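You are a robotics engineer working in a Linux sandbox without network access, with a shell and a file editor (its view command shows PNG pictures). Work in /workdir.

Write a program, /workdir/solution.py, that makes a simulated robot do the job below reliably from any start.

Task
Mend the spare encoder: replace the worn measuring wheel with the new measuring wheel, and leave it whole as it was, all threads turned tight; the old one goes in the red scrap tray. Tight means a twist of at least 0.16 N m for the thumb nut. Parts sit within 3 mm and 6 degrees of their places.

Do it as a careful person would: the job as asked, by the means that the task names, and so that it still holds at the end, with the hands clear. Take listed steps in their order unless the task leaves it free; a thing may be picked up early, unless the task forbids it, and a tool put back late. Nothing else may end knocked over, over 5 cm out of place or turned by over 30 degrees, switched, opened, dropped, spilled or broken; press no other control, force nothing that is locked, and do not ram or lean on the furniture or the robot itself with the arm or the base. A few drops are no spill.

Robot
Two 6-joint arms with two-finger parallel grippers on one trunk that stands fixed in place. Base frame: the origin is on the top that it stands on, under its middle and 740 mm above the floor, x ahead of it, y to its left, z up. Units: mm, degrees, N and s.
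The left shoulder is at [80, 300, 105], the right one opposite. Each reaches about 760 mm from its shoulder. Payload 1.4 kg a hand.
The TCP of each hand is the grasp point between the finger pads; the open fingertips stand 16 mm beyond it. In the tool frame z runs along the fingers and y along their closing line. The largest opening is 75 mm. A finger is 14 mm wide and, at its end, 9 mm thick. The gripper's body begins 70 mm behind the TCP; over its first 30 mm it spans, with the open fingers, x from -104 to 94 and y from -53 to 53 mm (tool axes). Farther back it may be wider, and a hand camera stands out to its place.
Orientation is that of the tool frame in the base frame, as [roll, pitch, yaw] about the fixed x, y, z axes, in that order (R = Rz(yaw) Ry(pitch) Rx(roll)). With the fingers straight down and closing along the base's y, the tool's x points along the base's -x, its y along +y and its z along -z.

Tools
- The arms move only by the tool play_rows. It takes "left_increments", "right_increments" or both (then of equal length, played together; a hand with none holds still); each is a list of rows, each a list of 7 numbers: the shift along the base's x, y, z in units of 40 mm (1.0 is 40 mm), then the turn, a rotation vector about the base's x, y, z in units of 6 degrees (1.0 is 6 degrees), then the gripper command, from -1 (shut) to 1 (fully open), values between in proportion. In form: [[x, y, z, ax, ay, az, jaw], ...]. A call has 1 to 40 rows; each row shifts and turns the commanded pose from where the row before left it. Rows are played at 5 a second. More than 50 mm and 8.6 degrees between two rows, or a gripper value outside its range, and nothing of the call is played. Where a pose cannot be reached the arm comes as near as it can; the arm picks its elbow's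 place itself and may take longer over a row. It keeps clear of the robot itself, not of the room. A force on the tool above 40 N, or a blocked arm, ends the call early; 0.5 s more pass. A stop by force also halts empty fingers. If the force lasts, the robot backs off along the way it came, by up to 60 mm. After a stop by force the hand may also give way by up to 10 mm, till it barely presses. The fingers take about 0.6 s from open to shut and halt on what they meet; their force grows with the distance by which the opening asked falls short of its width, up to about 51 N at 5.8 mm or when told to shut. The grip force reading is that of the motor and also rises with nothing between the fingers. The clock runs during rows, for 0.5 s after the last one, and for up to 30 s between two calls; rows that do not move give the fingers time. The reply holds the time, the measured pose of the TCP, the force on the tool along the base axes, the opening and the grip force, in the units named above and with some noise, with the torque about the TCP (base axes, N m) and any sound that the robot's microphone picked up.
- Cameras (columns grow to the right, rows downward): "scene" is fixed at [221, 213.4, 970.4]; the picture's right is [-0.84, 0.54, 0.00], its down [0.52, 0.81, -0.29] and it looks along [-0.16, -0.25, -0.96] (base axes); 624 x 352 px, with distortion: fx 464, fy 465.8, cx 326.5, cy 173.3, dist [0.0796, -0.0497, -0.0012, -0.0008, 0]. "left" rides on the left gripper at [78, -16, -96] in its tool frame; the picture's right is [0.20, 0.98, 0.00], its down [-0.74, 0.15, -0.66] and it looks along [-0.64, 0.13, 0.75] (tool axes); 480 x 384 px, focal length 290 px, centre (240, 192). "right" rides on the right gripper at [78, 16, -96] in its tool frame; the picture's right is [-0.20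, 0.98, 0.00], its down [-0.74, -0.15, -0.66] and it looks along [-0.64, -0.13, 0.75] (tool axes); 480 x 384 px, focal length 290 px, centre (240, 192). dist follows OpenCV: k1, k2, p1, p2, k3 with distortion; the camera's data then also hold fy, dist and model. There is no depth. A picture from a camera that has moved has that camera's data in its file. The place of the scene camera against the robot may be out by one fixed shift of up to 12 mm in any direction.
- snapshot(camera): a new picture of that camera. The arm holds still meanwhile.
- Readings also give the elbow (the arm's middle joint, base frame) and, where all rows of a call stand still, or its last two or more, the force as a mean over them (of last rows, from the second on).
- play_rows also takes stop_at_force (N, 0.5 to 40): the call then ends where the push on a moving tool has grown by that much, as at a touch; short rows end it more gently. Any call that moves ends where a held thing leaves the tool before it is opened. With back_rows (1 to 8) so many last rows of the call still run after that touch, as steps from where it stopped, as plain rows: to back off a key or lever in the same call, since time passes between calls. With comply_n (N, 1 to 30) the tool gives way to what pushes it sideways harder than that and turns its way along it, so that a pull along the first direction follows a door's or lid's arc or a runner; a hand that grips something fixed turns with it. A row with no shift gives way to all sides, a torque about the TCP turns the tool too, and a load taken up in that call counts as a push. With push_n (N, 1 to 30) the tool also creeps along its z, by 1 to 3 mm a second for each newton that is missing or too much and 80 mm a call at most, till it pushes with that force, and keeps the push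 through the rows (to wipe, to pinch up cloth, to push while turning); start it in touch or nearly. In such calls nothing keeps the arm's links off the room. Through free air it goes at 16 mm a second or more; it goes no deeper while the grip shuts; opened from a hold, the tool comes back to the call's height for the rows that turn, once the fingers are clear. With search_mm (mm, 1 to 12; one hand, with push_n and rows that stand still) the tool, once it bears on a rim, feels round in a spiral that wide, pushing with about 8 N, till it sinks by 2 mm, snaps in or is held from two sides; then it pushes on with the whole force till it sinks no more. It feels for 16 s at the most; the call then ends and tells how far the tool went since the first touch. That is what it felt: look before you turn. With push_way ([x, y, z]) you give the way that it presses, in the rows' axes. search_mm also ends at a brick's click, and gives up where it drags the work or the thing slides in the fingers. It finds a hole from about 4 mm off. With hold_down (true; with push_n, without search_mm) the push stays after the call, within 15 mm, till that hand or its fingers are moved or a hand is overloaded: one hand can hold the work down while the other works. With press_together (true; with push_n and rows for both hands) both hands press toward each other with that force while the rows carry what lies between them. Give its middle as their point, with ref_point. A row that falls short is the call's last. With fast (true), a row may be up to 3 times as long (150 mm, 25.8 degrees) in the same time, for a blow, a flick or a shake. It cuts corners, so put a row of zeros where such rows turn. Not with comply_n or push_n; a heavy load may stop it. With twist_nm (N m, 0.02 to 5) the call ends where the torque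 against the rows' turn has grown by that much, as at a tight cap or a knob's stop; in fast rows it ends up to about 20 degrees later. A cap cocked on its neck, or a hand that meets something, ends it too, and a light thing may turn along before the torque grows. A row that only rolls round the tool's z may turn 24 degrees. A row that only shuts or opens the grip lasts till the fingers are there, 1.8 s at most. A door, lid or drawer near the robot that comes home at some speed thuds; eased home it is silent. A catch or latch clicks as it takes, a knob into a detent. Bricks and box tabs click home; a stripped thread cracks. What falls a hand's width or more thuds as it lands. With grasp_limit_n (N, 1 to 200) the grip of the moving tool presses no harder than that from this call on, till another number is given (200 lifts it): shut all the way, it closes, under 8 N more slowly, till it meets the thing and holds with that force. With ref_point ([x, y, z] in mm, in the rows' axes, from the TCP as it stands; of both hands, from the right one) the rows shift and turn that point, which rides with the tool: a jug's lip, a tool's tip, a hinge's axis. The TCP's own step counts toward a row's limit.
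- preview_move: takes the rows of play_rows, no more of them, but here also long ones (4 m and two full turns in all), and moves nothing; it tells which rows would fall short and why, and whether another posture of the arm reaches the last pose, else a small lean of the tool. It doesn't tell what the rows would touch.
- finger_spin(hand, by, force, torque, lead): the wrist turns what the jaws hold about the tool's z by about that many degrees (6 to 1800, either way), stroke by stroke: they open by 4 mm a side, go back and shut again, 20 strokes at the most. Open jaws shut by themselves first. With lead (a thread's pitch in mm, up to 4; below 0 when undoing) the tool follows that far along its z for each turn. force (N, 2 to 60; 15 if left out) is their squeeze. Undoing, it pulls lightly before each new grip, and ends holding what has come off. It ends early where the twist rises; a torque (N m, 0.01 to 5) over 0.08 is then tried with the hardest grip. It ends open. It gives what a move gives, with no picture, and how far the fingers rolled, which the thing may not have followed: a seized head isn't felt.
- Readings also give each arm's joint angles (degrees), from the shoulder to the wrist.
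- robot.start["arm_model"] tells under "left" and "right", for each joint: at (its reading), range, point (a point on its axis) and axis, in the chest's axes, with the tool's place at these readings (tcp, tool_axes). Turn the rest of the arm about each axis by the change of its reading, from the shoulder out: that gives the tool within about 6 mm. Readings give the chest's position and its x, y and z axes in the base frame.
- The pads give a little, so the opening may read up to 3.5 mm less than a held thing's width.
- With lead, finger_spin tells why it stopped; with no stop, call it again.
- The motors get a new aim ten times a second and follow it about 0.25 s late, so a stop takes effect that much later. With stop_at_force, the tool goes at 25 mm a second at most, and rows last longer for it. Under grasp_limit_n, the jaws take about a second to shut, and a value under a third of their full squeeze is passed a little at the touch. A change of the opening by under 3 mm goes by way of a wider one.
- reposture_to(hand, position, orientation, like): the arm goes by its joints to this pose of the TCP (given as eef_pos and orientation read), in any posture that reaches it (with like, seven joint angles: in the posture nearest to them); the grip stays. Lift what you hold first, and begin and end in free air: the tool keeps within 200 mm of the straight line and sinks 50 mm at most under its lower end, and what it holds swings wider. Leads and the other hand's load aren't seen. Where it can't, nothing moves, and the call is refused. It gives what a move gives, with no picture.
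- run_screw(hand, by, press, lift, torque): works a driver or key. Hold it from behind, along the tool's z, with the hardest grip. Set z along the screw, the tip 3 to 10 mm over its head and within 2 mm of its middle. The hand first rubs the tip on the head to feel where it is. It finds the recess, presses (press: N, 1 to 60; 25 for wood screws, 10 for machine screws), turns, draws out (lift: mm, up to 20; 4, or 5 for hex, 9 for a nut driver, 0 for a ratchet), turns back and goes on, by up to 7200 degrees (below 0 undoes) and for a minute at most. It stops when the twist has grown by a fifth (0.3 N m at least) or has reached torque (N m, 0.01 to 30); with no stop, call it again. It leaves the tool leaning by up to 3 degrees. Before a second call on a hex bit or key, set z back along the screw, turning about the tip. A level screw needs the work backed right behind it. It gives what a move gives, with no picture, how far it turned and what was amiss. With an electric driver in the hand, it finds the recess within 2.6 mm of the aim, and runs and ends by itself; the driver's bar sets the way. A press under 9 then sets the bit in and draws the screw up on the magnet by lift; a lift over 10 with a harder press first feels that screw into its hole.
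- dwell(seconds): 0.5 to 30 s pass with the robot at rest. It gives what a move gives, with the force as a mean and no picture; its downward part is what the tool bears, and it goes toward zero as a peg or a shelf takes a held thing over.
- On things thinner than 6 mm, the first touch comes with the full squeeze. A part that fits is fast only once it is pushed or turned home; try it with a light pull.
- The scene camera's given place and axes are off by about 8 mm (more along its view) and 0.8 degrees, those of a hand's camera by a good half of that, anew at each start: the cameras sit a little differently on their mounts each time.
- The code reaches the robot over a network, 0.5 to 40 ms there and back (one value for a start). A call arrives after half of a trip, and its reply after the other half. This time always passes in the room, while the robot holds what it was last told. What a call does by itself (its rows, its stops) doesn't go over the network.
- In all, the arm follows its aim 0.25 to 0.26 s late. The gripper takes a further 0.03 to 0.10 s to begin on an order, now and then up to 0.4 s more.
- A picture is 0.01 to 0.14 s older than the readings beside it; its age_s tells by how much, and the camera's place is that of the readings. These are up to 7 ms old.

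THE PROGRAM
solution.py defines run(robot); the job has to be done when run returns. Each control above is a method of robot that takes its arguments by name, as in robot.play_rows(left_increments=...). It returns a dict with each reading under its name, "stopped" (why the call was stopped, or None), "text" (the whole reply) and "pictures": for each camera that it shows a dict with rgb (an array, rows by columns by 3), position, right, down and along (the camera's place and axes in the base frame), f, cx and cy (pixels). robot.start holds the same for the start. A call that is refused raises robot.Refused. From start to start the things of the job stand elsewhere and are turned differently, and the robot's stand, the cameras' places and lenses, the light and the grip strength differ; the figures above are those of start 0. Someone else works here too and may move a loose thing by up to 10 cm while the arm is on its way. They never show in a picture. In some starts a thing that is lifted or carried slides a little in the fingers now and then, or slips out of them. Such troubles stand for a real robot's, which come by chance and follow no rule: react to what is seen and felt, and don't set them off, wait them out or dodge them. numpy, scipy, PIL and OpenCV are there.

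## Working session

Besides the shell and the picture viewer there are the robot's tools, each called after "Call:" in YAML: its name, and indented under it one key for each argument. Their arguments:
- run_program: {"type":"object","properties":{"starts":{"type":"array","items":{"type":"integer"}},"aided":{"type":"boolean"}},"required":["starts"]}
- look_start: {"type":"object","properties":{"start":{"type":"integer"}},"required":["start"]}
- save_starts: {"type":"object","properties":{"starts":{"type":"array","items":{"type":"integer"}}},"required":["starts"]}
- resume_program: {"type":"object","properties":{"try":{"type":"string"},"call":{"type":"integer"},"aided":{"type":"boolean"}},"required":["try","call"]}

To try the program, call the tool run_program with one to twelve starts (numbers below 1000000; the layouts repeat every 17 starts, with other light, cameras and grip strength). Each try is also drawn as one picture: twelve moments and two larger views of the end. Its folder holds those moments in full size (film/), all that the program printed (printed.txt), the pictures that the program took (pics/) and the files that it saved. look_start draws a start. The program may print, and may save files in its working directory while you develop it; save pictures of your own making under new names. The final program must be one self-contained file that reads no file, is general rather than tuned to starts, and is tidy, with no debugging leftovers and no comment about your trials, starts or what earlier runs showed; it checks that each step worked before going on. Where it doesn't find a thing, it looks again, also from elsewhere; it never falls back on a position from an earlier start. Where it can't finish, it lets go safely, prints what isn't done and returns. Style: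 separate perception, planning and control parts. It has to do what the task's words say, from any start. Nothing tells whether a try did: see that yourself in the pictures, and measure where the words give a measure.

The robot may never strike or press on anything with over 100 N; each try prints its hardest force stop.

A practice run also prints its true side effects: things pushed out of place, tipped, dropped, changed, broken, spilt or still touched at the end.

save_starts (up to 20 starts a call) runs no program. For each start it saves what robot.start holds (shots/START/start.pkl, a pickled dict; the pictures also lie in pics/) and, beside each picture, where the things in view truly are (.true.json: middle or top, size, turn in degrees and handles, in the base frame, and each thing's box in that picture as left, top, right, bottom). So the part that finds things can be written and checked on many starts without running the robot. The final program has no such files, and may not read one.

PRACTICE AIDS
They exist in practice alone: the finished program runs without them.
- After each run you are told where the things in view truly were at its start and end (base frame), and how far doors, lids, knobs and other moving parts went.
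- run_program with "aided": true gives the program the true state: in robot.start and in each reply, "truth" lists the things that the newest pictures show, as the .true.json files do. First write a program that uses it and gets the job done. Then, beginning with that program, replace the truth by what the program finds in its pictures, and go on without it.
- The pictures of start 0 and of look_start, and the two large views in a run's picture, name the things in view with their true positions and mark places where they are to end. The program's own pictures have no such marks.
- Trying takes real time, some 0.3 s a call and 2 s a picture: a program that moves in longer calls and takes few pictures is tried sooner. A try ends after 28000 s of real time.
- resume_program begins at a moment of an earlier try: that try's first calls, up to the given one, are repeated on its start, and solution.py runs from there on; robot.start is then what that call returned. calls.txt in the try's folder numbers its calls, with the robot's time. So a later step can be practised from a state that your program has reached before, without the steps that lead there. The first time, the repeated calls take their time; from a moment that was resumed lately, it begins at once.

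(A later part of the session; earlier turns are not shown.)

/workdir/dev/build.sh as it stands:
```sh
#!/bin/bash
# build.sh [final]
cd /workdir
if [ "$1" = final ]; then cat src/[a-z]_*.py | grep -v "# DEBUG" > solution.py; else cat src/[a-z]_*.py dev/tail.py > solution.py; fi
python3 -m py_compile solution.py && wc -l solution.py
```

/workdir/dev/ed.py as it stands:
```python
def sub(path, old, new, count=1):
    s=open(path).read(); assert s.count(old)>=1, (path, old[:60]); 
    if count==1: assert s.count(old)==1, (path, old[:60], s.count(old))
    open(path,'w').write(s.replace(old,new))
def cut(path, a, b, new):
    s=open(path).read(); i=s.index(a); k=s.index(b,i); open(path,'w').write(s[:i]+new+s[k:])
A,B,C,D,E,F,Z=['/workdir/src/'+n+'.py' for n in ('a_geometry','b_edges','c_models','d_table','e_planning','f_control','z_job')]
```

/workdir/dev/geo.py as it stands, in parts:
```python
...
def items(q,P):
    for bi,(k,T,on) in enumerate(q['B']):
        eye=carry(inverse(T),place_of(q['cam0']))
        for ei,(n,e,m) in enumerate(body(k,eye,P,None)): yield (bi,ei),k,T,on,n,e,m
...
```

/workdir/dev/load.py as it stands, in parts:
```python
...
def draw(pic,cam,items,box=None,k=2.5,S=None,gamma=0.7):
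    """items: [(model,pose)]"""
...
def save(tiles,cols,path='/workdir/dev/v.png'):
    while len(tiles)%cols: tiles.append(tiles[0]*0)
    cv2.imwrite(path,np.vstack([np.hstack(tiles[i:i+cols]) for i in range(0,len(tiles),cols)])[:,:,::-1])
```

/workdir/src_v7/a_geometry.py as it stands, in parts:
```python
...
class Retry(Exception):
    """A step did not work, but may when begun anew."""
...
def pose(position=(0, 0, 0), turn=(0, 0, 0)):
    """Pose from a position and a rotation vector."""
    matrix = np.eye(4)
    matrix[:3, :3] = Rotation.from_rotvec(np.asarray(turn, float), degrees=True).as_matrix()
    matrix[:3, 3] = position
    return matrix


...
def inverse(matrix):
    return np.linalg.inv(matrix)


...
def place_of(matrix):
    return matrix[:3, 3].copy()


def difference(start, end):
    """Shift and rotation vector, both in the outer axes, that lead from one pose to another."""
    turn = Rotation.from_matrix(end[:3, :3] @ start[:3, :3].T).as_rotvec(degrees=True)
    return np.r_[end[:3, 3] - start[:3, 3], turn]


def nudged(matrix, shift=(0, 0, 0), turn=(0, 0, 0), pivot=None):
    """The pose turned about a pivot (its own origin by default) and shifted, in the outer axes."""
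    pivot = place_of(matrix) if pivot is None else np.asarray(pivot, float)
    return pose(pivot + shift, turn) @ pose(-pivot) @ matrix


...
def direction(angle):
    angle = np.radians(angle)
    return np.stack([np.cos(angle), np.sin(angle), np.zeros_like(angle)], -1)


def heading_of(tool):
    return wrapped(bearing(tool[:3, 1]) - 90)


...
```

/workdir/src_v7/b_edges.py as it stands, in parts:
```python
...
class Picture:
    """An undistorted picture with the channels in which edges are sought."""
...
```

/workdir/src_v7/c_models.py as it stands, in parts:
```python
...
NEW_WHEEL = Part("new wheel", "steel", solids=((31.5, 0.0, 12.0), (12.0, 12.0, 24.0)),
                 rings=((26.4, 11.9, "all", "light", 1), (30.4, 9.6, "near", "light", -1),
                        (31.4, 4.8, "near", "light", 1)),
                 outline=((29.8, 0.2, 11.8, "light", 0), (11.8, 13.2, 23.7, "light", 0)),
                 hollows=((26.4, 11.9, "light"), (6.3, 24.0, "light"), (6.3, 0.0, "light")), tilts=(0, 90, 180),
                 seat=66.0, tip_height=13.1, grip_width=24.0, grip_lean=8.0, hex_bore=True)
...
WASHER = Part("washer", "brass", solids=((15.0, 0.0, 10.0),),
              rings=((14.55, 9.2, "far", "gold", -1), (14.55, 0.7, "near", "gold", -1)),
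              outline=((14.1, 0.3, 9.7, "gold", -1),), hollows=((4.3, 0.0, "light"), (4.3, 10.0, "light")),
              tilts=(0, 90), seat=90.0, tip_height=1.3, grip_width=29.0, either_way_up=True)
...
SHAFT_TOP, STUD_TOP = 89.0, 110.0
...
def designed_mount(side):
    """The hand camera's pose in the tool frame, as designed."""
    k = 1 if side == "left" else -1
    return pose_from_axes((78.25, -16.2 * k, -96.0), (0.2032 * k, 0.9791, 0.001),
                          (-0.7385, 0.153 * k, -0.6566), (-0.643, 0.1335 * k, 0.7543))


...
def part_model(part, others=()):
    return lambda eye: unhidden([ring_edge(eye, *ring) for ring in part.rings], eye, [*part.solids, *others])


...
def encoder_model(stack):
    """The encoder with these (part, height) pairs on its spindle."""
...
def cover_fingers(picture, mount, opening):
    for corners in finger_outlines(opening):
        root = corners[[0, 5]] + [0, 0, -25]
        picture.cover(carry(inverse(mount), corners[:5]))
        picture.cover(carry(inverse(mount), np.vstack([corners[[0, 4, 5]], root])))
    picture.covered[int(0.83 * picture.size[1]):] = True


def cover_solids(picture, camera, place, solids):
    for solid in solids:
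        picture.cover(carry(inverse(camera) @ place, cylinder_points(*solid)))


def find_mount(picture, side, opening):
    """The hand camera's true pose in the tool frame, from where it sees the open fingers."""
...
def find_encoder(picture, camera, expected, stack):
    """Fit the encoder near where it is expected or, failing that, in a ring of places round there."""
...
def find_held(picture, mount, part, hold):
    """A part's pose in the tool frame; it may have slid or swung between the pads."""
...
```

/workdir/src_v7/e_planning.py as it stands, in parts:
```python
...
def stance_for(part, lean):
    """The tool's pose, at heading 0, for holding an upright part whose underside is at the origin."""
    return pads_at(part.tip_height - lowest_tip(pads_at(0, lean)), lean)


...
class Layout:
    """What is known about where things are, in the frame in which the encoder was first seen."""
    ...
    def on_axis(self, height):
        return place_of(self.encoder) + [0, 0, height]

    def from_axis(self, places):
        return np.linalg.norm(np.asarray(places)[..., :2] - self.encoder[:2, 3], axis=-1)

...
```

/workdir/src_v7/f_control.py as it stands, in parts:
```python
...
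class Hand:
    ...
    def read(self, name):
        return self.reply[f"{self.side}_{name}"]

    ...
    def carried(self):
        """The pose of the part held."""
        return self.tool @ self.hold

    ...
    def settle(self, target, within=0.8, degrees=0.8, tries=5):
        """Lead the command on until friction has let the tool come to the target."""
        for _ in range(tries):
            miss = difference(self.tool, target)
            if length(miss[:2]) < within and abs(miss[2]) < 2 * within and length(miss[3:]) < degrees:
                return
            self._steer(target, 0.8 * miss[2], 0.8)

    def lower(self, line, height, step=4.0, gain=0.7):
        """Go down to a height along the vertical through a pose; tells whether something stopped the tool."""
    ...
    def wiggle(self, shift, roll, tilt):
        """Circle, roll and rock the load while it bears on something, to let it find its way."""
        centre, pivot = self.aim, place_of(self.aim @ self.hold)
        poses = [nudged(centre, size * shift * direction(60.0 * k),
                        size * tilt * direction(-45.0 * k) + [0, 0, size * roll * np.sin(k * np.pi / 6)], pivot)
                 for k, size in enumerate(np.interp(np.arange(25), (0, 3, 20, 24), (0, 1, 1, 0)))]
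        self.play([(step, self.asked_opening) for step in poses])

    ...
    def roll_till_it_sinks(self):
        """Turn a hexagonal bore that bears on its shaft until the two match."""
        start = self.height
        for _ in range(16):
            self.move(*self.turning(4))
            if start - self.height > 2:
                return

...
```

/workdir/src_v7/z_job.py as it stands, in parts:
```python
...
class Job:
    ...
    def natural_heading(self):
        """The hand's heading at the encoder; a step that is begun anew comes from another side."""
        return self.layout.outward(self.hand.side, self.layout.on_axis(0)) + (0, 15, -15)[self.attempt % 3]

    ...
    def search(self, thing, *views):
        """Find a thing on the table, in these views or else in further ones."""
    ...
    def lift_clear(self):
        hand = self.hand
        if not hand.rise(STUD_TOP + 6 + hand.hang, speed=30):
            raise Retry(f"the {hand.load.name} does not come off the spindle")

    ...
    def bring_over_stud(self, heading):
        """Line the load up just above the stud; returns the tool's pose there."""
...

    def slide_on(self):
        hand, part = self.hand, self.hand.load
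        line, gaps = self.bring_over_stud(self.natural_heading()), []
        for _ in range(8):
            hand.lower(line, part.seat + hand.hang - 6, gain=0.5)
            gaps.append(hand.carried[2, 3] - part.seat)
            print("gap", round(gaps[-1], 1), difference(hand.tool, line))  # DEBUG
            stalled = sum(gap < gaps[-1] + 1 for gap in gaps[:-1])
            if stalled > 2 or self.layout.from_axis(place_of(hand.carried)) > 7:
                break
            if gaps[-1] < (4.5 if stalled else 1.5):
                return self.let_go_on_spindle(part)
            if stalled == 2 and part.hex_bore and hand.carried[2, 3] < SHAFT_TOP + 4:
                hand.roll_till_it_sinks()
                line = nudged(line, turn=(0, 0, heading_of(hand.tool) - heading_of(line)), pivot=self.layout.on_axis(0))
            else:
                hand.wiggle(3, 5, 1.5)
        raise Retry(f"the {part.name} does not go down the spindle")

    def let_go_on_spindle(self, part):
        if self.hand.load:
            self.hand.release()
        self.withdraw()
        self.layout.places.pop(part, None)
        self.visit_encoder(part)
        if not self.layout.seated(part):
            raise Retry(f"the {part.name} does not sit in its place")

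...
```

```bash
cd /workdir; python3 - <<'EOF'
import glob,re
for d in sorted(glob.glob('runs/02[4-9]_*')+glob.glob('runs/03[68]_*')):
    try: L=open(d+'/trace.txt').read().split('\n')
    except: continue
    out=[];w=None
    for i,l in enumerate(L):
        m=re.search(r' w([0-9.]+) g',l)
        if m: w=m.group(1)
        if l.startswith('## bore in hand') and 'new wheel' in L[i-1]: out.append(f"{l.split()[4]}({float(l.split()[5]):.0f},w{w})")
    print(d[5:],' '.join(out))
EOF
sed -n 318,343p runs/038_start371/trace.txt | cut -c1-230
```

```text
024_start228 
025_start228 -1.7(2,w20.8)
025_start229 -14.6(17,w23.2) -1.1(23,w23.2) -0.1(23,w23.2)
025_start240 -16.4(22,w22.9) 1.9(24,w22.9) -0.2(24,w22.9)
025_start241 0.4(26,w20.8) 0.5(23,w20.8) 0.1(24,w20.8)
025_start242 -2.3(20,w20.6) 2.7(20,w20.6) -1.4(20,w20.6)
025_start243 14.4(18,w22.7) 1.6(20,w22.7) -0.4(21,w22.7)
025_start244 2.9(8,w20.7) -0.6(20,w20.8) 1.0(22,w20.8) -0.0(23,w20.8)
025_start245 8.5(4,w20.5) -1.6(20,w20.6) 2.5(21,w20.6) -0.1(22,w20.6)
025_start246 -14.9(24,w22.8) 17.3(22,w20.7) -0.6(23,w20.7)
025_start247 -0.7(23,w20.5) 0.9(23,w20.5) 0.1(23,w20.5)
025_start248 -33.1(3,w23.6) -0.6(21,w21.0) 1.0(24,w21.0) 0.0(24,w21.0)
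025_start249 -0.1(23,w20.6) 0.7(23,w20.6) 0.3(23,w20.6)
026_start222 -2.7(18,w21.0) -3.6(20,w20.7) 2.5(22,w20.7) 0.3(23,w20.7)
026_start226 -1.9(21,w20.5) 2.9(23,w20.5) 0.2(23,w20.5)
026_start228 -1.8(21,w20.4) 0.2(4,w20.4)
026_start230 -0.3(23,w20.8) -1.8(21,w20.8) 2.8(21,w20.8)
026_start231 15.2(16,w22.8) -2.2(18,w62.5) -3.6(20,w20.5) 1.6(20,w20.5) -1.3(20,w20.5)
026_start244 4.3(6,w20.6) 0.3(21,w20.5) 0.7(22,w20.5) 0.1(23,w20.5)
026_start250 -0.9(20,w20.9)
026_start251 -28.2(4,w23.5) 0.5(24,w20.8) 0.6(23,w20.8) 0.1(24,w20.8)
026_start252 -1.2(23,w20.7) 0.3(24,w20.5) 0.2(24,w20.5) 0.1(22,w20.5)
026_start253 0.3(22,w20.7) 1.0(22,w20.7) 0.2(22,w20.7)
026_start254 -16.3(21,w22.7)
026_start255 -18.2(10,w22.9) -2.2(18,w20.6) 4.1(20,w20.6) -3.2(20,w20.6)
028_start301 -1.7(20,w20.6) 0.0(21,w20.6) 0.0(21,w20.6)
028_start302 1.2(22,w20.6) -1.0(20,w20.6) -0.2(20,w20.6)
028_start309 1.2(8,w20.7) -5.7(10,w20.4) -2.5(21,w20.4) 1.7(22,w20.4)
028_start311 -0.0(21,w20.5) -1.4(20,w20.5) 2.5(20,w20.5)
029_start312 4.2(7,w20.9) -0.1(22,w20.5) 0.8(25,w20.5) 0.1(25,w20.5)
029_start313 -0.1(22,w20.5) 14.5(3,w20.5) 0.8(23,w20.6) -0.2(23,w20.6) -0.1(22,w20.6)
029_start314 -2.7(19,w20.3) 0.8(20,w20.3) 0.1(20,w20.3)
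029_start315 0.0(27,w20.8) 0.3(25,w20.8) 0.4(24,w20.8)
029_start316 -15.8(25,w22.9) 0.7(23,w20.6) -0.6(27,w20.6) 0.1(26,w20.6)
029_start317 0.6(20,w20.9) 0.1(23,w20.9) 0.2(23,w20.9)
029_start318 0.4(20,w21.2) 0.6(22,w21.2) -0.1(23,w21.2)
029_start319 28.2(19,w23.8) -2.4(15,w23.8) -0.1(16,w23.8)
029_start320 -9.5(2,w20.5) 0.1(25,w20.8) -0.3(23,w20.8) -0.1(23,w20.8)
029_start321 -1.9(21,w20.7) -0.5(21,w20.7) 0.1(21,w20.6)
029_start322 
029_start326 -0.1(24,w20.9) 0.8(21,w20.9) 0.2(21,w20.9)
036_start322 -0.5(22,w20.5) 0.5(23,w20.5) 0.6(23,w20.5)
036_start360 -0.3(22,w20.9) -2.0(21,w20.9) -0.3(21,w20.9)
036_start361 -2.6(21,w20.5) 2.1(23,w20.5) 0.3(24,w20.5)
036_start362 0.1(19,w20.6) 0.4(22,w20.6) -0.1(22,w20.6)
036_start363 -0.3(7,w20.4) -0.5(19,w20.6) -0.5(20,w20.5) 0.0(20,w20.5)
036_start364 12.5(19,w22.9) -14.3(6,w20.9) -1.8(21,w20.8) 2.5(21,w20.8) 0.4(22,w20.8)
036_start365 -15.5(4,w22.6) 15.2(21,w22.7) -0.5(22,w22.7) 0.2(21,w22.7)
036_start366 -1.1(26,w20.7) 1.0(12,w20.6) 3.1(11,w20.6)
036_start367 0.2(24,w20.8) 0.8(24,w20.7) -0.1(23,w20.8)
036_start368 -2.3(20,w20.6) 3.1(21,w20.6) -0.2(22,w20.6)
036_start369 3.6(6,w20.9) 0.3(20,w20.8) 0.3(23,w20.8) 0.1(23,w20.8)
036_start370 -0.7(22,w20.6) -0.8(21,w20.6) 0.1(21,w20.6)
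038_start309 0.5(22,w20.6) -2.0(21,w20.6) -0.3(21,w20.6)
038_start371 11.2(22,w22.5) 1.6(21,w22.5) 0.3(21,w22.5)
038_start372 -0.5(24,w20.7) 0.9(22,w20.7) 0.1(23,w20.7)
038_start373 -1.4(20,w20.7) 0.6(20,w20.7) 1.6(21,w20.7)
038_start374 0.0(18,w20.6) 0.4(20,w20.6) 0.2(21,w20.6)
038_start375 -2.7(17,w20.5) 3.0(24,w20.5) 0.4(24,w20.5)
038_start376 -2.9(18,w20.6) 3.6(22,w20.6) 0.4(23,w20.6)
038_start400 -1.3(24,w20.7) 1.5(20,w20.7) 0.2(22,w20.7)
038_start402 0.8(18,w20.6) -0.5(23,w20.6) 0.2(23,w20.6)
038_start404 0.8(26,w20.8) -0.2(23,w20.4) 0.3(23,w20.4)
038_start405 -1.4(24,w20.8) 0.3(20,w20.8) -0.1(21,w20.8)
038_start411 -0.7(26,w20.3) 0.7(26,w20.5) 0.2(26,w20.5)
## hover left [  4.8 159.3  28.9] heading -60 lean 8 rank 0
250 travel<travel<hover<take_from_table<take<fit<per t421.9 l d[  0.7   0.2 -39.    1.1   3.1  45.1] p[-3.9, 141.7, 89.3] o[176.6, 10.7, 11.5] F[-1.4, 0.5, 2.9] Mz-0.09 w39.9 g0.1 
251 look<sight_on_table<take_from_table<take<fit<per left new m [14, 153, 12] y-97 t0; clamp [256, 71, 5] y-69 t0; thumb [196, 147, 11] y-4 t0; worn  [172, -128, 16] y-94 t0
## table new wheel [  2.  159.   -1.1] 1 157 0.81 68
252 preview<route<hover<take_from_table<take<fit<per every row is in reach
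## hover left [  3.5 159.1  29.3] heading -62 lean 8 rank 0
253 travel<travel<hover<take_from_table<take<fit<per t423.2 l d[-1.3 -0.2 -9.6 -0.  -0.1 -1.8] p[-3.7, 141.1, 80.0] o[176.6, 10.5, 10.4] F[-1.9, -0.9, 0.9] Mz0.05 w39.9 g0.1 
254 _steer<lower<take_from_table<take<fit<persist t423.9 l d[ -0.1  -0.9 -12.    0.1  -0.2  -0. ] p[-4.5, 140.0, 68.0] o[176.7, 10.4, 10.3] F[0.6, -0.1, 1.2] Mz0.01 w39.9 g0.1 
255 _steer<lower<take_from_table<take<fit<persist t424.7 l d[  0.4  -0.2 -12.   -0.   -0.2   0.1] p[-3.9, 140.6, 55.6] o[176.7, 10.4, 10.5] F[-1.5, 0.3, 2.8] Mz0.01 w39.9 g0.1 
256 _steer<lower<take_from_table<take<fit<persist t425.4 l d[ 0.  -0.6 -2.2 -0.  -0.2 -0.1] p[-4.4, 140.0, 53.1] o[176.5, 10.2, 10.2] F[2.4, 1.7, 0.3] Mz0.05 w39.9 g0.1 
257 look<sight_on_table<take_from_table<take<fit<per left new m [14, 153, 12] y-97 t0; clamp [256, 71, 5] y-69 t0; thumb [196, 147, 11] y-4 t0; worn  [172, -128, 16] y-94 t0
## table new wheel [  0.4 158.8  -1.1] 0 138 0.82 67
258 _steer<lower<lower_round<take_from_table<take<fi t426.2 l d[-0.8 -0.3 -6.   0.1  0.   0.1] p[-4.6, 138.9, 47.3] o[176.5, 10.2, 10.2] F[-0.1, -1.0, 2.4] Mz-0.02 w39.9 g0.0 
259 _steer<lower<lower_round<take_from_table<take<fi t427.0 l d[-0.7  0.5 -6.   0.1  0.   0.1] p[-5.8, 139.7, 40.7] o[176.6, 10.1, 10.4] F[2.0, -1.2, 0.7] Mz-0.05 w39.9 g0.1 
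260 _steer<lower<lower_round<take_from_table<take<fi t427.7 l d[ 0.2 -0.1 -4.4  0.   0.1 -0. ] p[-5.5, 139.8, 36.3] o[176.7, 10.1, 10.5] F[-1.3, 0.1, 3.8] Mz0.02 w40.0 g0.0 
## miss [-0.  -0.2 -0.  -0.   0.1 -0.1] 0.0
261 grip<grasp<take_from_table<take<fit<persist t428.9 l d[0. 0. 0. 0. 0. 0.] p[-5.8, 139.1, 36.8] o[176.6, 10.1, 10.5] F[1.4, 0.6, 2.5] Mz-0.03 w22.5 g55.1 
262 rise<take_from_table<take<fit<persist t430.2 l d[ 0.   0.  31.4  0.   0.   0. ] p[-3.5, 142.0, 61.3] o[177.6, 9.3, 10.7] F[0.8, 1.6, -5.0] Mz0.02 w22.5 g54.6 
263 look<take_from_table<take<fit<persist left new m [15, 156, 37] y-95 t1; clamp [256, 71, 5] y-69 t0; thumb [196, 147, 11] y-4 t0; worn  [172, -128, 16] y-94 t0
## held new wheel 0.77 54 [ 3.5  0.1 29.6] [-10.8   0.7]
## bore in hand 11.2 22.4
264 preview<route<go<bring_over_stud<slide_on<fit<pe every row is in reach
265 travel<travel<go<bring_over_stud<slide_on<fit<pe t435.1 l d[ 124.6 -120.6  101.6   -0.3    8.6  123.1] p[117.5, 20.6, 165.8] o[-176.2, 13.5, 134.3] F[-1.3, 4.3, -3.6] Mz-0.09 w22.5 g54.9 
266 look<sight_encoder<bring_over_stud<slide_on<fit< left new m [127, 33, 142] y28 t2; clamp [256, 71, 5] y-69 t0; thumb [196, 147, 11] y-4 t0; worn  [172, -128, 16] y-94 t0
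## held new wheel 0.86 60 [ 2.6  0.3 29.8] [-7.5 -0.4]
## bore in hand 1.6 21.1
```

```bash
cd /workdir; for s in 037_start400 037_start405 027_start309; do echo == $s; awk '{d=$2-p; p=$2; printf "%s:%s%.1f ", $1, substr($4,1,2), d} END{print ""}' runs/$s/calls.txt | tr ' ' '\n' | sed -n 265,350p | tr '\n' ' '; echo; ls runs/$s/pics | wc -l; done; ls runs/037_start400/pics | head -80 | tr '\n' ' '
```

```text
== 037_start400
265:sn0.1 266:pr0.0 267:pl2.6 268:sn0.0 269:pl1.1 270:sn0.0 271:pl1.2 272:pl0.7 273:pl0.7 274:pl0.8 275:pl0.7 276:pl5.5 277:pl5.6 278:pl5.5 279:pl1.1 280:pl0.8 281:pr0.0 282:pl2.8 283:pl0.7 284:pl0.7 285:pl0.8 286:pl0.7 287:pl0.7 288:pl0.8 289:pl0.7 290:pl0.7 291:pl0.8 292:pl0.7 293:pl0.7 294:pl1.6 295:pl1.3 296:pl0.7 297:pr0.1 298:pl1.1 299:sn0.0 300:pr0.2 301:pl1.1 302:pl0.7 303:pl0.8 304:sn0.0 305:pl0.8 306:pl0.7 307:pl0.7 308:pl0.9 309:pl0.7 310:pl0.7 311:pl0.8 312:pl0.7 313:pl0.7 314:pl0.8 315:pl0.7 316:pl0.7 317:pl0.8 318:pl1.6 319:pl1.1 320:sn0.1 321:pr0.0 322:pl2.6 323:sn0.0 324:pl1.2 325:pl0.7 326:sn0.0 327:pl1.1 328:pl0.8 329:pl0.7 330:pl0.7 331:pl0.7 332:pl0.8 333:pl5.5 334:pl0.8 335:pl0.7 336:pl0.7 337:pl0.7 338:pl0.8 339:pl0.7 340:pl0.7 341:pl1.2 342:pl1.5 343:pl0.7 344:pr0.0 345:pl1.4 346:sn0.0 347:pr0.5 348:pl2.3 349:sn0.0 350:pr0.1 
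74
== 037_start405
265:pl0.7 266:pl0.7 267:pl0.7 268:pl0.7 269:pl0.8 270:pl0.7 271:pl1.1 272:pl0.9 273:pl0.7 274:sn0.0 275:pr0.1 276:pl2.7 277:sn0.0 278:pl1.0 279:pl0.7 280:pl0.8 281:pl0.6 282:pl0.8 283:sn0.0 284:pl1.1 285:pl0.7 286:pl0.7 287:pl5.5 288:pl5.5 289:pl5.5 290:pl1.3 291:pr0.1 292:pl2.5 293:pl0.7 294:pl0.7 295:pl0.7 296:pl0.7 297:pl0.7 298:pl0.7 299:pl0.8 300:pl0.7 301:pl0.7 302:pl0.7 303:pl0.7 304:pl0.7 305:pl1.1 306:pl1.3 307:pl0.7 308:pr0.1 309:pl1.1 310:sn0.0 311:pr0.1 312:pl1.1 313:pl0.7 314:pl0.7 315:sn0.0 316:pl0.8 317:pl0.7 318:pl0.7 319:pl0.7 320:pl0.7 321:pl0.7 322:pl0.8 323:pl0.7 324:pl0.7 325:pl0.7 326:pl0.7 327:pl0.7 328:pl0.7 329:pl1.1 330:pl1.1 331:pl0.7 332:sn0.0 333:pr0.1 334:pl2.5 335:sn0.0 336:pl1.1 337:pl0.7 338:sn0.0 339:pl1.0 340:pl0.8 341:pl0.7 342:pl0.7 343:pl0.7 344:pl0.7 345:pl0.7 346:pl0.7 347:pl0.7 348:pl0.7 349:pl1.1 350:pl1.5 
76
== 027_start309
265:pl1.1 266:pl0.7 267:sn0.0 268:pr0.1 269:pl2.3 270:sn0.0 271:pl1.1 272:pl0.7 273:sn0.0 274:pl1.1 275:pl0.7 276:pl0.7 277:pl0.7 278:pl0.7 279:pl0.7 280:pl5.5 281:pl5.5 282:pl5.5 283:pl1.1 284:pr0.1 285:pl2.5 286:pl0.7 287:pl0.7 288:pl0.7 289:pl0.7 290:pl0.7 291:pl0.7 292:pl0.7 293:pl0.7 294:pl0.7 295:pl0.7 296:pl0.7 297:pl0.7 298:pl1.1 299:pl1.3 300:pl0.7 301:pr0.1 302:pl1.1 303:sn0.0 304:pr0.1 305:pl1.1 306:pl0.7 307:pl0.7 308:sn0.0 309:pl0.7 310:pl0.7 311:pl0.7 312:pl0.7 313:pl1.6 314:pl1.3 315:pl0.7 316:sn0.0 317:pr0.1 318:pl2.5 319:sn0.0 320:pl1.0 321:pl0.8 322:sn0.0 323:pl1.1 324:pl0.7 325:pl0.7 326:pl0.7 327:pl0.7 328:pl0.7 329:pl0.7 330:pl0.7 331:pl0.7 332:pl0.7 333:pl1.1 334:pl1.6 335:pr0.0 336:pl1.3 337:sn0.0 338:pr0.4 339:pl2.3 340:sn0.0 341:pr0.1 342:pl1.1 343:pl0.7 344:pl0.7 345:sn0.0 346:pl0.8 347:pl0.7 348:pl0.7 349:pl1.1 350:pl1.1 
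74
000_left.json 000_left.png 000_right.json 000_right.png 000_scene.json 000_scene.png 001_scene.json 001_scene.png 002_scene.json 002_scene.png 006_left.json 006_left.png 011_left.json 011_left.png 157_left.json 157_left.png 160_left.json 160_left.png 189_right.json 189_right.png 194_right.json 194_right.png 202_right.json 202_right.png 205_right.json 205_right.png 228_right.json 228_right.png 234_left.json 234_left.png 239_left.json 239_left.png 246_left.json 246_left.png 249_left.json 249_left.png 252_left.json 252_left.png 274_left.json 274_left.png 277_left.json 277_left.png 283_left.json 283_left.png 302_left.json 302_left.png 305_left.json 305_left.png 307_left.json 307_left.png 338_left.json 338_left.png 343_left.json 343_left.png 359_left.json 359_left.png 362_left.json 362_left.png 366_left.json 366_left.png 386_left.json 386_left.png 389_left.json 389_left.png 395_left.json 395_left.png 403_left.json 403_left.png 406_left.json 406_left.png 410_left.json 410_left.png 494_left.json 494_left.png 
```

```bash
cd /workdir; cat > solution.py <<'EOF'
import pickle
def run(robot):
    o = robot.snapshot(camera='left')
    pickle.dump((robot.start, o), open('probe.pkl', 'wb'))
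    print([ (x['name'], x['centre'], x.get('tilt'), x.get('yaw')) for x in o['truth'] if 'centre' in x])
    print({k: v for k, v in robot.start.items() if k.startswith('left')})
EOF
```

```text
(no output)
```

Call:
resume_program:
  try: "037_start400"
  call: 275
  aided: true

```text
start 400: the program ran to its end; ended at 425 s after 1 calls; force stops 0; side effects: wheel washer is still touched; picture: runs/039_start400/film.png
truly, at the start (base frame, mm): new measuring wheel middle [191.0, 211.0, 12.0], turned -37.0 degrees; thumb nut middle [130.0, 30.0, 111.0], turned -90.0 degrees; worn measuring wheel middle [130.0, 30.0, 78.0], turned -90.0 degrees; red scrap tray top [222.0, -174.0, 4.0], turned -104.0 degrees; scrap tray middle [222.0, -174.0, 14.0], turned -104.0 degrees
truly, at the end (base frame, mm): new measuring wheel middle [130.0, 30.0, 78.0], turned 31.0 degrees; clamp washer middle [128.0, 31.0, 115.0], turned -99.0 degrees; thumb nut middle [239.0, 111.0, 11.0], turned -7.0 degrees; worn measuring wheel middle [225.0, -177.0, 16.0], turned -115.0 degrees; red scrap tray top [222.0, -174.0, 4.0], turned -104.0 degrees; scrap tray middle [222.0, -174.0, 14.0], turned -104.0 degrees
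[('new measuring wheel', [130.0, 30.0, 78.0], 0, 31.0), ('clamp washer', [128.0, 31.0, 115.0], 1, -99.0), ('thumb nut', [239.0, 111.0, 11.0], 0, -7.0), ('worn measuring wheel', [225.0, -177.0, 16.0], 0, -115.0), ('scrap tray', [222.0, -174.0, 14.0], 0, -104.0)]
{'left_eef_pos': [130.4, 34.1, 130.6], 'left_orientation': [179.6, -0.7, 105.3], 'left_wrist_force': [-0.5, -5.5, 10.6], 'left_moment': [0.07, -0.1, 0.08], 'left_grip_width': 26.4, 'left_grasp_force': 57.3, 'left_joint angles': [75.3, 10.9, 0.0, 91.5, 78.3, 90.4, 0.6], 'left_elbow': [76.1, 233.1, 366.0], "left joints allow a turn about the tool's z of": [120.0, -120.0]}
```

Call:
resume_program:
  try: "037_start405"
  call: 286
  aided: true

```text
start 405: the program ran to its end; ended at 372 s after 1 calls; force stops 0; side effects: wheel washer is still touched; picture: runs/040_start405/film.png
truly, at the start (base frame, mm): new measuring wheel middle [12.0, 148.0, 12.0], turned -97.0 degrees; thumb nut middle [130.0, 30.0, 111.0], turned -90.0 degrees; worn measuring wheel middle [130.0, 30.0, 78.0], turned -90.0 degrees; red scrap tray top [172.0, -127.0, 4.0], turned -69.0 degrees; scrap tray middle [172.0, -127.0, 14.0], turned -69.0 degrees
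truly, at the end (base frame, mm): new measuring wheel middle [130.0, 30.0, 78.0], turned 31.0 degrees; clamp washer middle [129.0, 30.0, 108.0], turned -97.0 degrees; thumb nut middle [197.0, 148.0, 11.0], turned -4.0 degrees; worn measuring wheel middle [171.0, -127.0, 16.0], turned -94.0 degrees; red scrap tray top [172.0, -127.0, 4.0], turned -69.0 degrees; scrap tray middle [172.0, -127.0, 14.0], turned -69.0 degrees
[('new measuring wheel', [130.0, 30.0, 78.0], 0, 31.0), ('clamp washer', [129.0, 30.0, 108.0], 2, -97.0), ('thumb nut', [197.0, 148.0, 11.0], 0, -4.0), ('worn measuring wheel', [171.0, -127.0, 16.0], 0, -94.0), ('scrap tray', [172.0, -127.0, 14.0], 0, -69.0)]
{'left_eef_pos': [116.0, 21.4, 124.4], 'left_orientation': [-179.8, 1.9, 108.6], 'left_wrist_force': [0.3, 0.0, 1.7], 'left_moment': [0.03, 0.09, -0.03], 'left_grip_width': 26.6, 'left_grasp_force': 54.9, 'left_joint angles': [77.7, 10.4, 0.0, 93.1, 74.6, 90.0, 6.3], 'left_elbow': [72.8, 233.7, 366.6], "left joints allow a turn about the tool's z of": [130.0, -110.0]}
```

Call:
resume_program:
  try: "027_start309"
  call: 279
  aided: true

```text
start 309: the program ran to its end; ended at 424 s after 1 calls; force stops 0; side effects: wheel washer is still touched; picture: runs/041_start309/film.png
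truly, at the start (base frame, mm): new measuring wheel middle [-1.0, 140.0, 12.0], turned -55.0 degrees; clamp washer middle [130.0, 30.0, 95.0], turned -90.0 degrees; thumb nut middle [130.0, 30.0, 111.0], turned -90.0 degrees; worn measuring wheel middle [130.0, 30.0, 78.0], turned -90.0 degrees; red scrap tray top [108.0, -138.0, 4.0], turned -98.0 degrees; scrap tray middle [108.0, -138.0, 14.0], turned -98.0 degrees
truly, at the end (base frame, mm): new measuring wheel middle [130.0, 30.0, 78.0], turned 28.0 degrees; clamp washer middle [131.0, 26.0, 115.0], turned -97.0 degrees; thumb nut middle [204.0, 151.0, 11.0], turned -6.0 degrees; worn measuring wheel middle [122.0, -140.0, 16.0], turned -127.0 degrees; red scrap tray top [108.0, -138.0, 4.0], turned -98.0 degrees; scrap tray middle [108.0, -138.0, 14.0], turned -98.0 degrees
[('new measuring wheel', [130.0, 30.0, 78.0], 0, 28.0), ('clamp washer', [131.0, 26.0, 115.0], 0, -97.0), ('thumb nut', [204.0, 151.0, 11.0], 0, -6.0), ('worn measuring wheel', [122.0, -140.0, 16.0], 0, -127.0), ('scrap tray', [108.0, -138.0, 14.0], 0, -98.0)]
{'left_eef_pos': [125.7, 29.5, 130.4], 'left_orientation': [-178.5, 1.3, 105.9], 'left_wrist_force': [1.6, -2.7, 5.9], 'left_moment': [0.0, 0.0, -0.05], 'left_grip_width': 26.6, 'left_grasp_force': 60.1, 'left_joint angles': [75.3, 9.7, 0.0, 92.7, 76.3, 88.6, 1.2], 'left_elbow': [78.7, 238.8, 367.1], "left joints allow a turn about the tool's z of": [120.0, -120.0]}
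```

```bash
cd /workdir; cat dev/load.py; cat runs/037_start400/pics/283_left.json; for s in 037_start400 037_start405 027_start309; do grep snapshot runs/$s/calls.txt | awk '{printf "%s ", $1}'; echo; ls runs/$s/pics/*.png | xargs -n1 basename | tr '\n' ' '; echo; done; cat dev/vis.py | head -40
```

```text
import glob,sys,types,pickle
src=''.join(open(f).read() for f in sorted(glob.glob('/workdir/src/[a-y]_*.py')))
exec(compile(src,'all','exec'))
np.set_printoptions(precision=2,suppress=True,linewidth=170)
def shots(path):
    L=pickle.load(open(path,'rb')); out=[]; last=None
    for n,k,o in L:
        if 'left_eef_pos' in o: last=o
        if n=='snapshot': out.append((k['camera'],last,o['pictures'][k['camera']],o.get('truth')))
    return L[0][2],out
def reading(r,h):
    m=pose(r[h+'_eef_pos']); m[:3,:3]=Rotation.from_euler('xyz',r[h+'_orientation'],degrees=True).as_matrix(); return m
def draw(pic,cam,items,box=None,k=2.5,S=None,gamma=0.7):
    """items: [(model,pose)]"""
    im=(255*(pic.rgb/255)**gamma).astype(np.uint8)
    cx,cy,h=box or (240,192,240); S=S or int(2*h*k); k=S/(2*h); o=np.array([cx-h,cy-h])
    im=cv2.warpAffine(im,np.array([[k,0,-o[0]*k],[0,k,-o[1]*k]]),(S,S),flags=cv2.INTER_CUBIC)
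    for (m,p),col in zip(items,[(0,255,0),(255,0,255),(0,255,255)]):
        for e,px,n in visible_edges(pic,m,inverse(cam)@p):
            for q in px: cv2.circle(im,tuple(((q-o)*k*8).round().astype(int)),6,col,-1,cv2.LINE_AA,3)
    return im
def save(tiles,cols,path='/workdir/dev/v.png'):
    while len(tiles)%cols: tiles.append(tiles[0]*0)
    cv2.imwrite(path,np.vstack([np.hstack(tiles[i:i+cols]) for i in range(0,len(tiles),cols)])[:,:,::-1])
{"position": [206.6, 83.5, 131.7], "right": [0.662, 0.7494, 0.007], "down": [0.552, -0.4939, 0.6718], "along": [0.507, -0.4409, -0.7406], "f": 289.9, "cx": 240.0, "cy": 192.0, "age_s": 0.05}1 2 5 9 126 129 156 161 169 172 194 199 204 211 214 217 238 241 247 265 268 270 299 304 320 323 326 346 349 354 362 365 369 447 
000_left.png 000_right.png 000_scene.png 001_scene.png 002_scene.png 006_left.png 011_left.png 157_left.png 160_left.png 189_right.png 194_right.png 202_right.png 205_right.png 228_right.png 234_left.png 239_left.png 246_left.png 249_left.png 252_left.png 274_left.png 277_left.png 283_left.png 302_left.png 305_left.png 307_left.png 338_left.png 343_left.png 359_left.png 362_left.png 366_left.png 386_left.png 389_left.png 395_left.png 403_left.png 406_left.png 410_left.png 494_left.png 
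1 2 5 8 13 133 137 166 169 174 183 203 208 213 220 223 226 249 252 258 274 277 283 310 315 332 335 338 354 357 362 369 372 377 451 
000_left.png 000_right.png 000_scene.png 001_scene.png 002_scene.png 006_left.png 010_left.png 015_left.png 163_left.png 168_left.png 199_right.png 202_right.png 207_right.png 216_right.png 237_right.png 243_left.png 248_left.png 255_left.png 259_left.png 262_left.png 286_left.png 289_left.png 295_left.png 312_left.png 315_left.png 321_left.png 350_left.png 355_left.png 372_left.png 375_left.png 378_left.png 395_left.png 398_left.png 403_left.png 410_left.png 414_left.png 419_left.png 500_left.png 
1 2 5 9 125 129 154 160 168 171 190 195 200 208 212 216 242 245 250 267 270 273 303 308 316 319 322 337 340 345 352 355 359 435 
000_left.png 000_right.png 000_scene.png 001_scene.png 002_scene.png 006_left.png 011_left.png 156_left.png 160_left.png 186_right.png 193_right.png 201_right.png 204_right.png 224_right.png 230_left.png 235_left.png 243_left.png 247_left.png 251_left.png 278_left.png 281_left.png 287_left.png 304_left.png 307_left.png 310_left.png 342_left.png 347_left.png 355_left.png 359_left.png 362_left.png 377_left.png 380_left.png 385_left.png 392_left.png 396_left.png 400_left.png 482_left.png 
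import numpy as np, cv2, pickle
from scipy.spatial.transform import Rotation as Rot
from scipy.optimize import least_squares
from scipy.ndimage import map_coordinates
class Cam:
    def __init__(s,pic=None):
        if pic is None: return
        R=np.array([pic['right'],pic['down'],pic['along']],float).T
        s.R=Rot.from_matrix(R).as_matrix(); s.p=np.array(pic['position'],float)
        s.f=np.array([pic['f'],pic.get('fy',pic['f'])]); s.c=np.array([pic['cx'],pic['cy']])-0.5
        s.dist=np.array(pic['dist'],float) if 'dist' in pic else None
        s.rgb=pic['rgb']
    def moved(s,x):
        c=Cam(); c.__dict__.update(s.__dict__)
        c.p=s.p+x[:3]; c.R=Rot.from_rotvec(x[3:6],degrees=True).as_matrix()@s.R
        return c
    def proj(s,P):
        Q=(np.asarray(P,float)-s.p)@s.R; u=Q[...,:2]/Q[...,2:]
        if s.dist is not None:
            k1,k2,p1,p2,k3=s.dist; x,y=u[...,0],u[...,1]; r=x*x+y*y; g=1+r*(k1+r*(k2+r*k3))
            u=np.stack([x*g+2*p1*x*y+p2*(r+2*x*x),y*g+p1*(r+2*y*y)+2*p2*x*y],-1)
        return u*s.f+s.c
    def ray(s,uv):
        u=(np.asarray(uv,float)-s.c)/s.f
        if s.dist is not None:
            u=cv2.undistortPoints(u.reshape(-1,1,2),np.eye(3),s.dist).reshape(u.shape)
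        return np.concatenate([u,np.ones(u.shape[:-1]+(1,))],-1)@s.R.T
    def onplane(s,uv,z):
        d=s.ray(uv); return s.p+d*((z-s.p[2])/d[...,2:])
def ortho(cam,c,z,half,res):
    g=np.arange(-half,half,res)+res/2
    X,Y=np.meshgrid(c[0]+g,c[1]-g)
    uv=cam.proj(np.stack([X,Y,np.full_like(X,z)],-1)).astype(np.float32)
    return cv2.remap(cam.rgb,uv[...,0],uv[...,1],cv2.INTER_CUBIC)
def shots(path):
    """[(hand, reading, pic)] from a log"""
    L=pickle.load(open(path,'rb')); out=[]; last=None
    for n,k,o in L:
        if 'left_eef_pos' in o: last=o
        if n=='snapshot': out.append((k['camera'],last,o['pictures'][k['camera']]))
```

```bash
cd /workdir; cat > dev/t60.py <<'EOF'
exec(open('/workdir/dev/load.py').read())
import json
from PIL import Image
def pic(run,name):
    d=json.load(open(f'/workdir/runs/{run}/pics/{name}.json')); d['rgb']=np.array(Image.open(f'/workdir/runs/{run}/pics/{name}.png').convert('RGB')); return Picture(d)
tiles=[]
for run,names in (('037_start400',(302,305,307)),('037_start405',(312,315,321)),('027_start309',(304,307,310))):
    m=find_mount(pic(run,'000_left'),'left',75.0); mount=m.pose; print(run,m.share)
    hold=inverse(stance_for(WASHER,0)); enc=pose((130,30,0),(0,0,0))
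    for k,n in enumerate(names):
        p=pic(run,f'{n}_left'); cover_fingers(p,mount,26.5)
        f=find_held(p,mount,WASHER,hold); hold=f.pose if f.share>0.65 else hold
        print(' ',n,'held',round(f.share,2),f.support,place_of(f.pose),f.pose[:2,2]*57.3)
        items=[(part_model(WASHER),hold)]
        if k:
            q=pic(run,f'{n}_left'); cover_fingers(q,mount,26.5); cover_solids(q,mount,hold,WASHER.solids)
            tool=p.stated_pose@inverse(designed_mount('left'))
            e=find_encoder(q,tool@mount,enc,[(NEW_WHEEL,66.0)])
            true_tool=enc@inverse(e.pose)@tool
            print('    enc',round(e.share,2),e.support,difference(tool,true_tool),'washer at',place_of(true_tool@hold),'read',place_of(tool))
            items.append((encoder_model([(NEW_WHEEL,66.0)]),inverse(tool)@e.pose))
        tiles.append(draw(p,mount,items,(245,200,130),S=420))
save(tiles,3)
EOF
python3 dev/t60.py
```

```text
037_start400 1.0
  302 held 0.96 26 [-3.86 -0.13 16.5 ] [ 0.77 -0.22]
  305 held 1.0 27 [-4.19 -0.05 16.69] [ 1.47 -0.47]
    enc 0.98 152 [-2.66 -0.97 -5.1   0.42  1.12  0.16] washer at [131.14  26.41 117.12] read [132.6   31.36 138.91]
  307 held 1.0 27 [-4.39 -0.02 16.94] [ 1.67 -0.5 ]
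    enc 0.97 155 [-2.65 -1.24 -5.02  0.34  0.98  0.1 ] washer at [130.4   28.13 115.59] read [131.84  33.43 137.58]
037_start405 1.0
  312 held 0.96 26 [-4.47  0.04 16.72] [ 0.04 -0.24]
  315 held 0.93 26 [-4.54 -0.08 16.49] [ 1.08 -0.21]
    enc 0.99 139 [11.56 11.3  -6.04  3.69  1.34 -2.3 ] washer at [133.64  23.91 123.19] read [121.17  16.81 145.79]
  321 held 0.89 25 [-4.82  0.08 16.93] [ 1.32 -0.6 ]
    enc 0.97 142 [11.52 11.37 -5.61  3.65  1.31 -2.42] washer at [130.5   30.24 114.86] read [117.68  23.04 137.53]
027_start309 1.0
  304 held 1.0 28 [-3.6  -0.04 15.28] [ 0.07 -0.34]
  307 held 0.96 27 [-3.84 -0.11 15.54] [ 0.19 -0.41]
    enc 0.87 117 [ 4.89  0.11 -4.67  1.41 -0.66 -1.4 ] washer at [132.44  28.15 120.64] read [126.69  31.9  140.82]
  310 held 0.96 27 [-3.8  -0.07 15.46] [ 0.42 -0.46]
    enc 0.88 119 [ 5.24  0.05 -5.44  1.21 -0.72 -1.54] washer at [130.98  30.9  115.37] read [124.9   34.54 136.29]
```

View /workdir/dev/v.png

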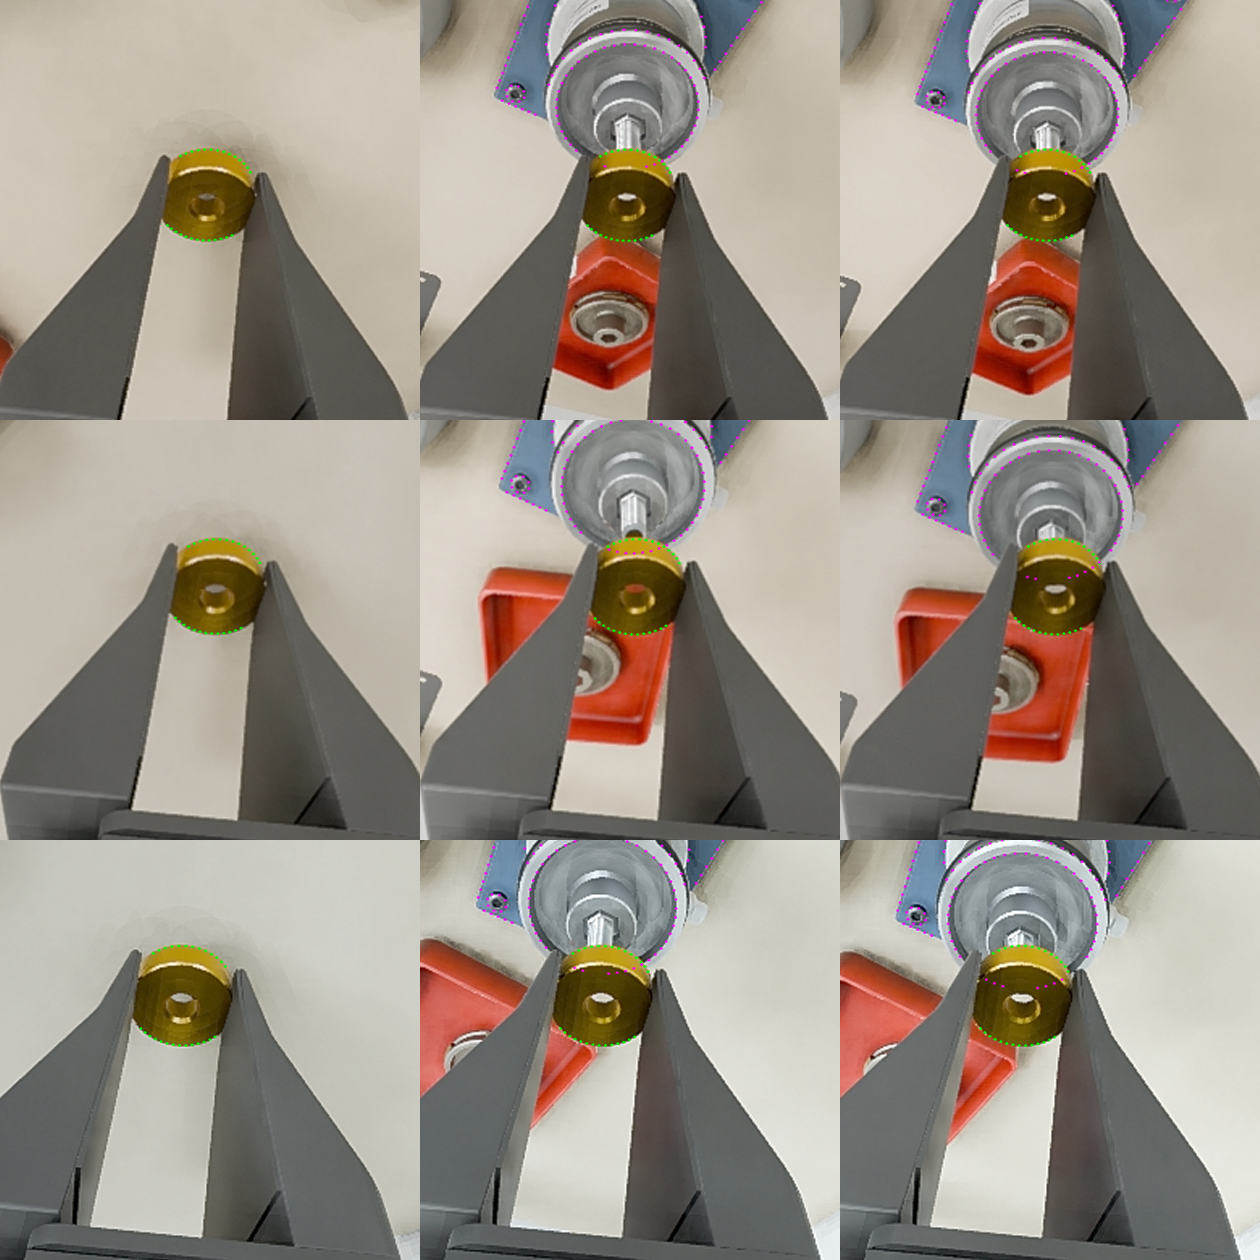

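```bash
cd /workdir; cat > /tmp/e.py <<'EOF'
exec(open('/workdir/dev/ed.py').read())
cut(Z,'    def slide_on(self):','    def let_go_on_spindle','''    def slide_on(self):
        hand, part = self.hand, self.hand.load
        line, heights = self.bring_over_stud(self.natural_heading()), []
        for _ in range(8):
            hand.lower(line, part.seat + hand.hang - 6, gain=0.5)
            height = hand.carried[2, 3]
            print("gap", round(height - part.seat, 1), difference(hand.tool, line))  # DEBUG
            stalled = sum(earlier < height + 1 for earlier in heights)
            heights.append(height)
            if stalled > 2 or self.layout.from_axis(place_of(hand.carried)) > 7:
                break
            # A wheel that binds on the shaft is twisted by the fingers, and slides home when they open.
            if height < (max(part.seat + 4.5, SHAFT_TOP - 3) if stalled else part.seat + 1.5):
                return self.let_go_on_spindle(part)
            if stalled and height > STUD_TOP - 3:
                self.lift_clear()
                line, heights = self.bring_over_stud(self.natural_heading()), []
            elif stalled == 2 and part.hex_bore and height < SHAFT_TOP + 4:
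                hand.roll_till_it_sinks()
                line = nudged(line, turn=(0, 0, heading_of(hand.tool) - heading_of(line)), pivot=self.layout.on_axis(0))
            else:
                hand.wiggle(3, 5, 1.5)
        raise Retry(f"the {part.name} does not go down the spindle")

''')
EOF
python3 /tmp/e.py; dev/build.sh; cat > dev/askew.py <<'EOF'

# injected faults: askew grips on the new wheel, first aim of the washer and nut off by 2.5 mm
_sq = square_heading
_grips = Layout.grips
def _askew(self, side, part, found, flat=None, like=None):
    return _grips(self, side, part, found, None if flat is None else flat + (13 if part is NEW_WHEEL else 0), like)
Layout.grips = _askew
_bring = Job.bring_over_stud; _n = {}
def _off(self, heading):
    line = _bring(self, heading); part = self.hand.load; _n[part] = _n.get(part, 0) + 1
    if part is WASHER and _n[part] == 1:
        line = nudged(line, 2.7 * direction(np.random.uniform(0, 360))); self.hand.settle(line)
    return line
Job.bring_over_stud = _off
EOF
cat dev/askew.py >> solution.py
```

```text
1986 solution.py
```

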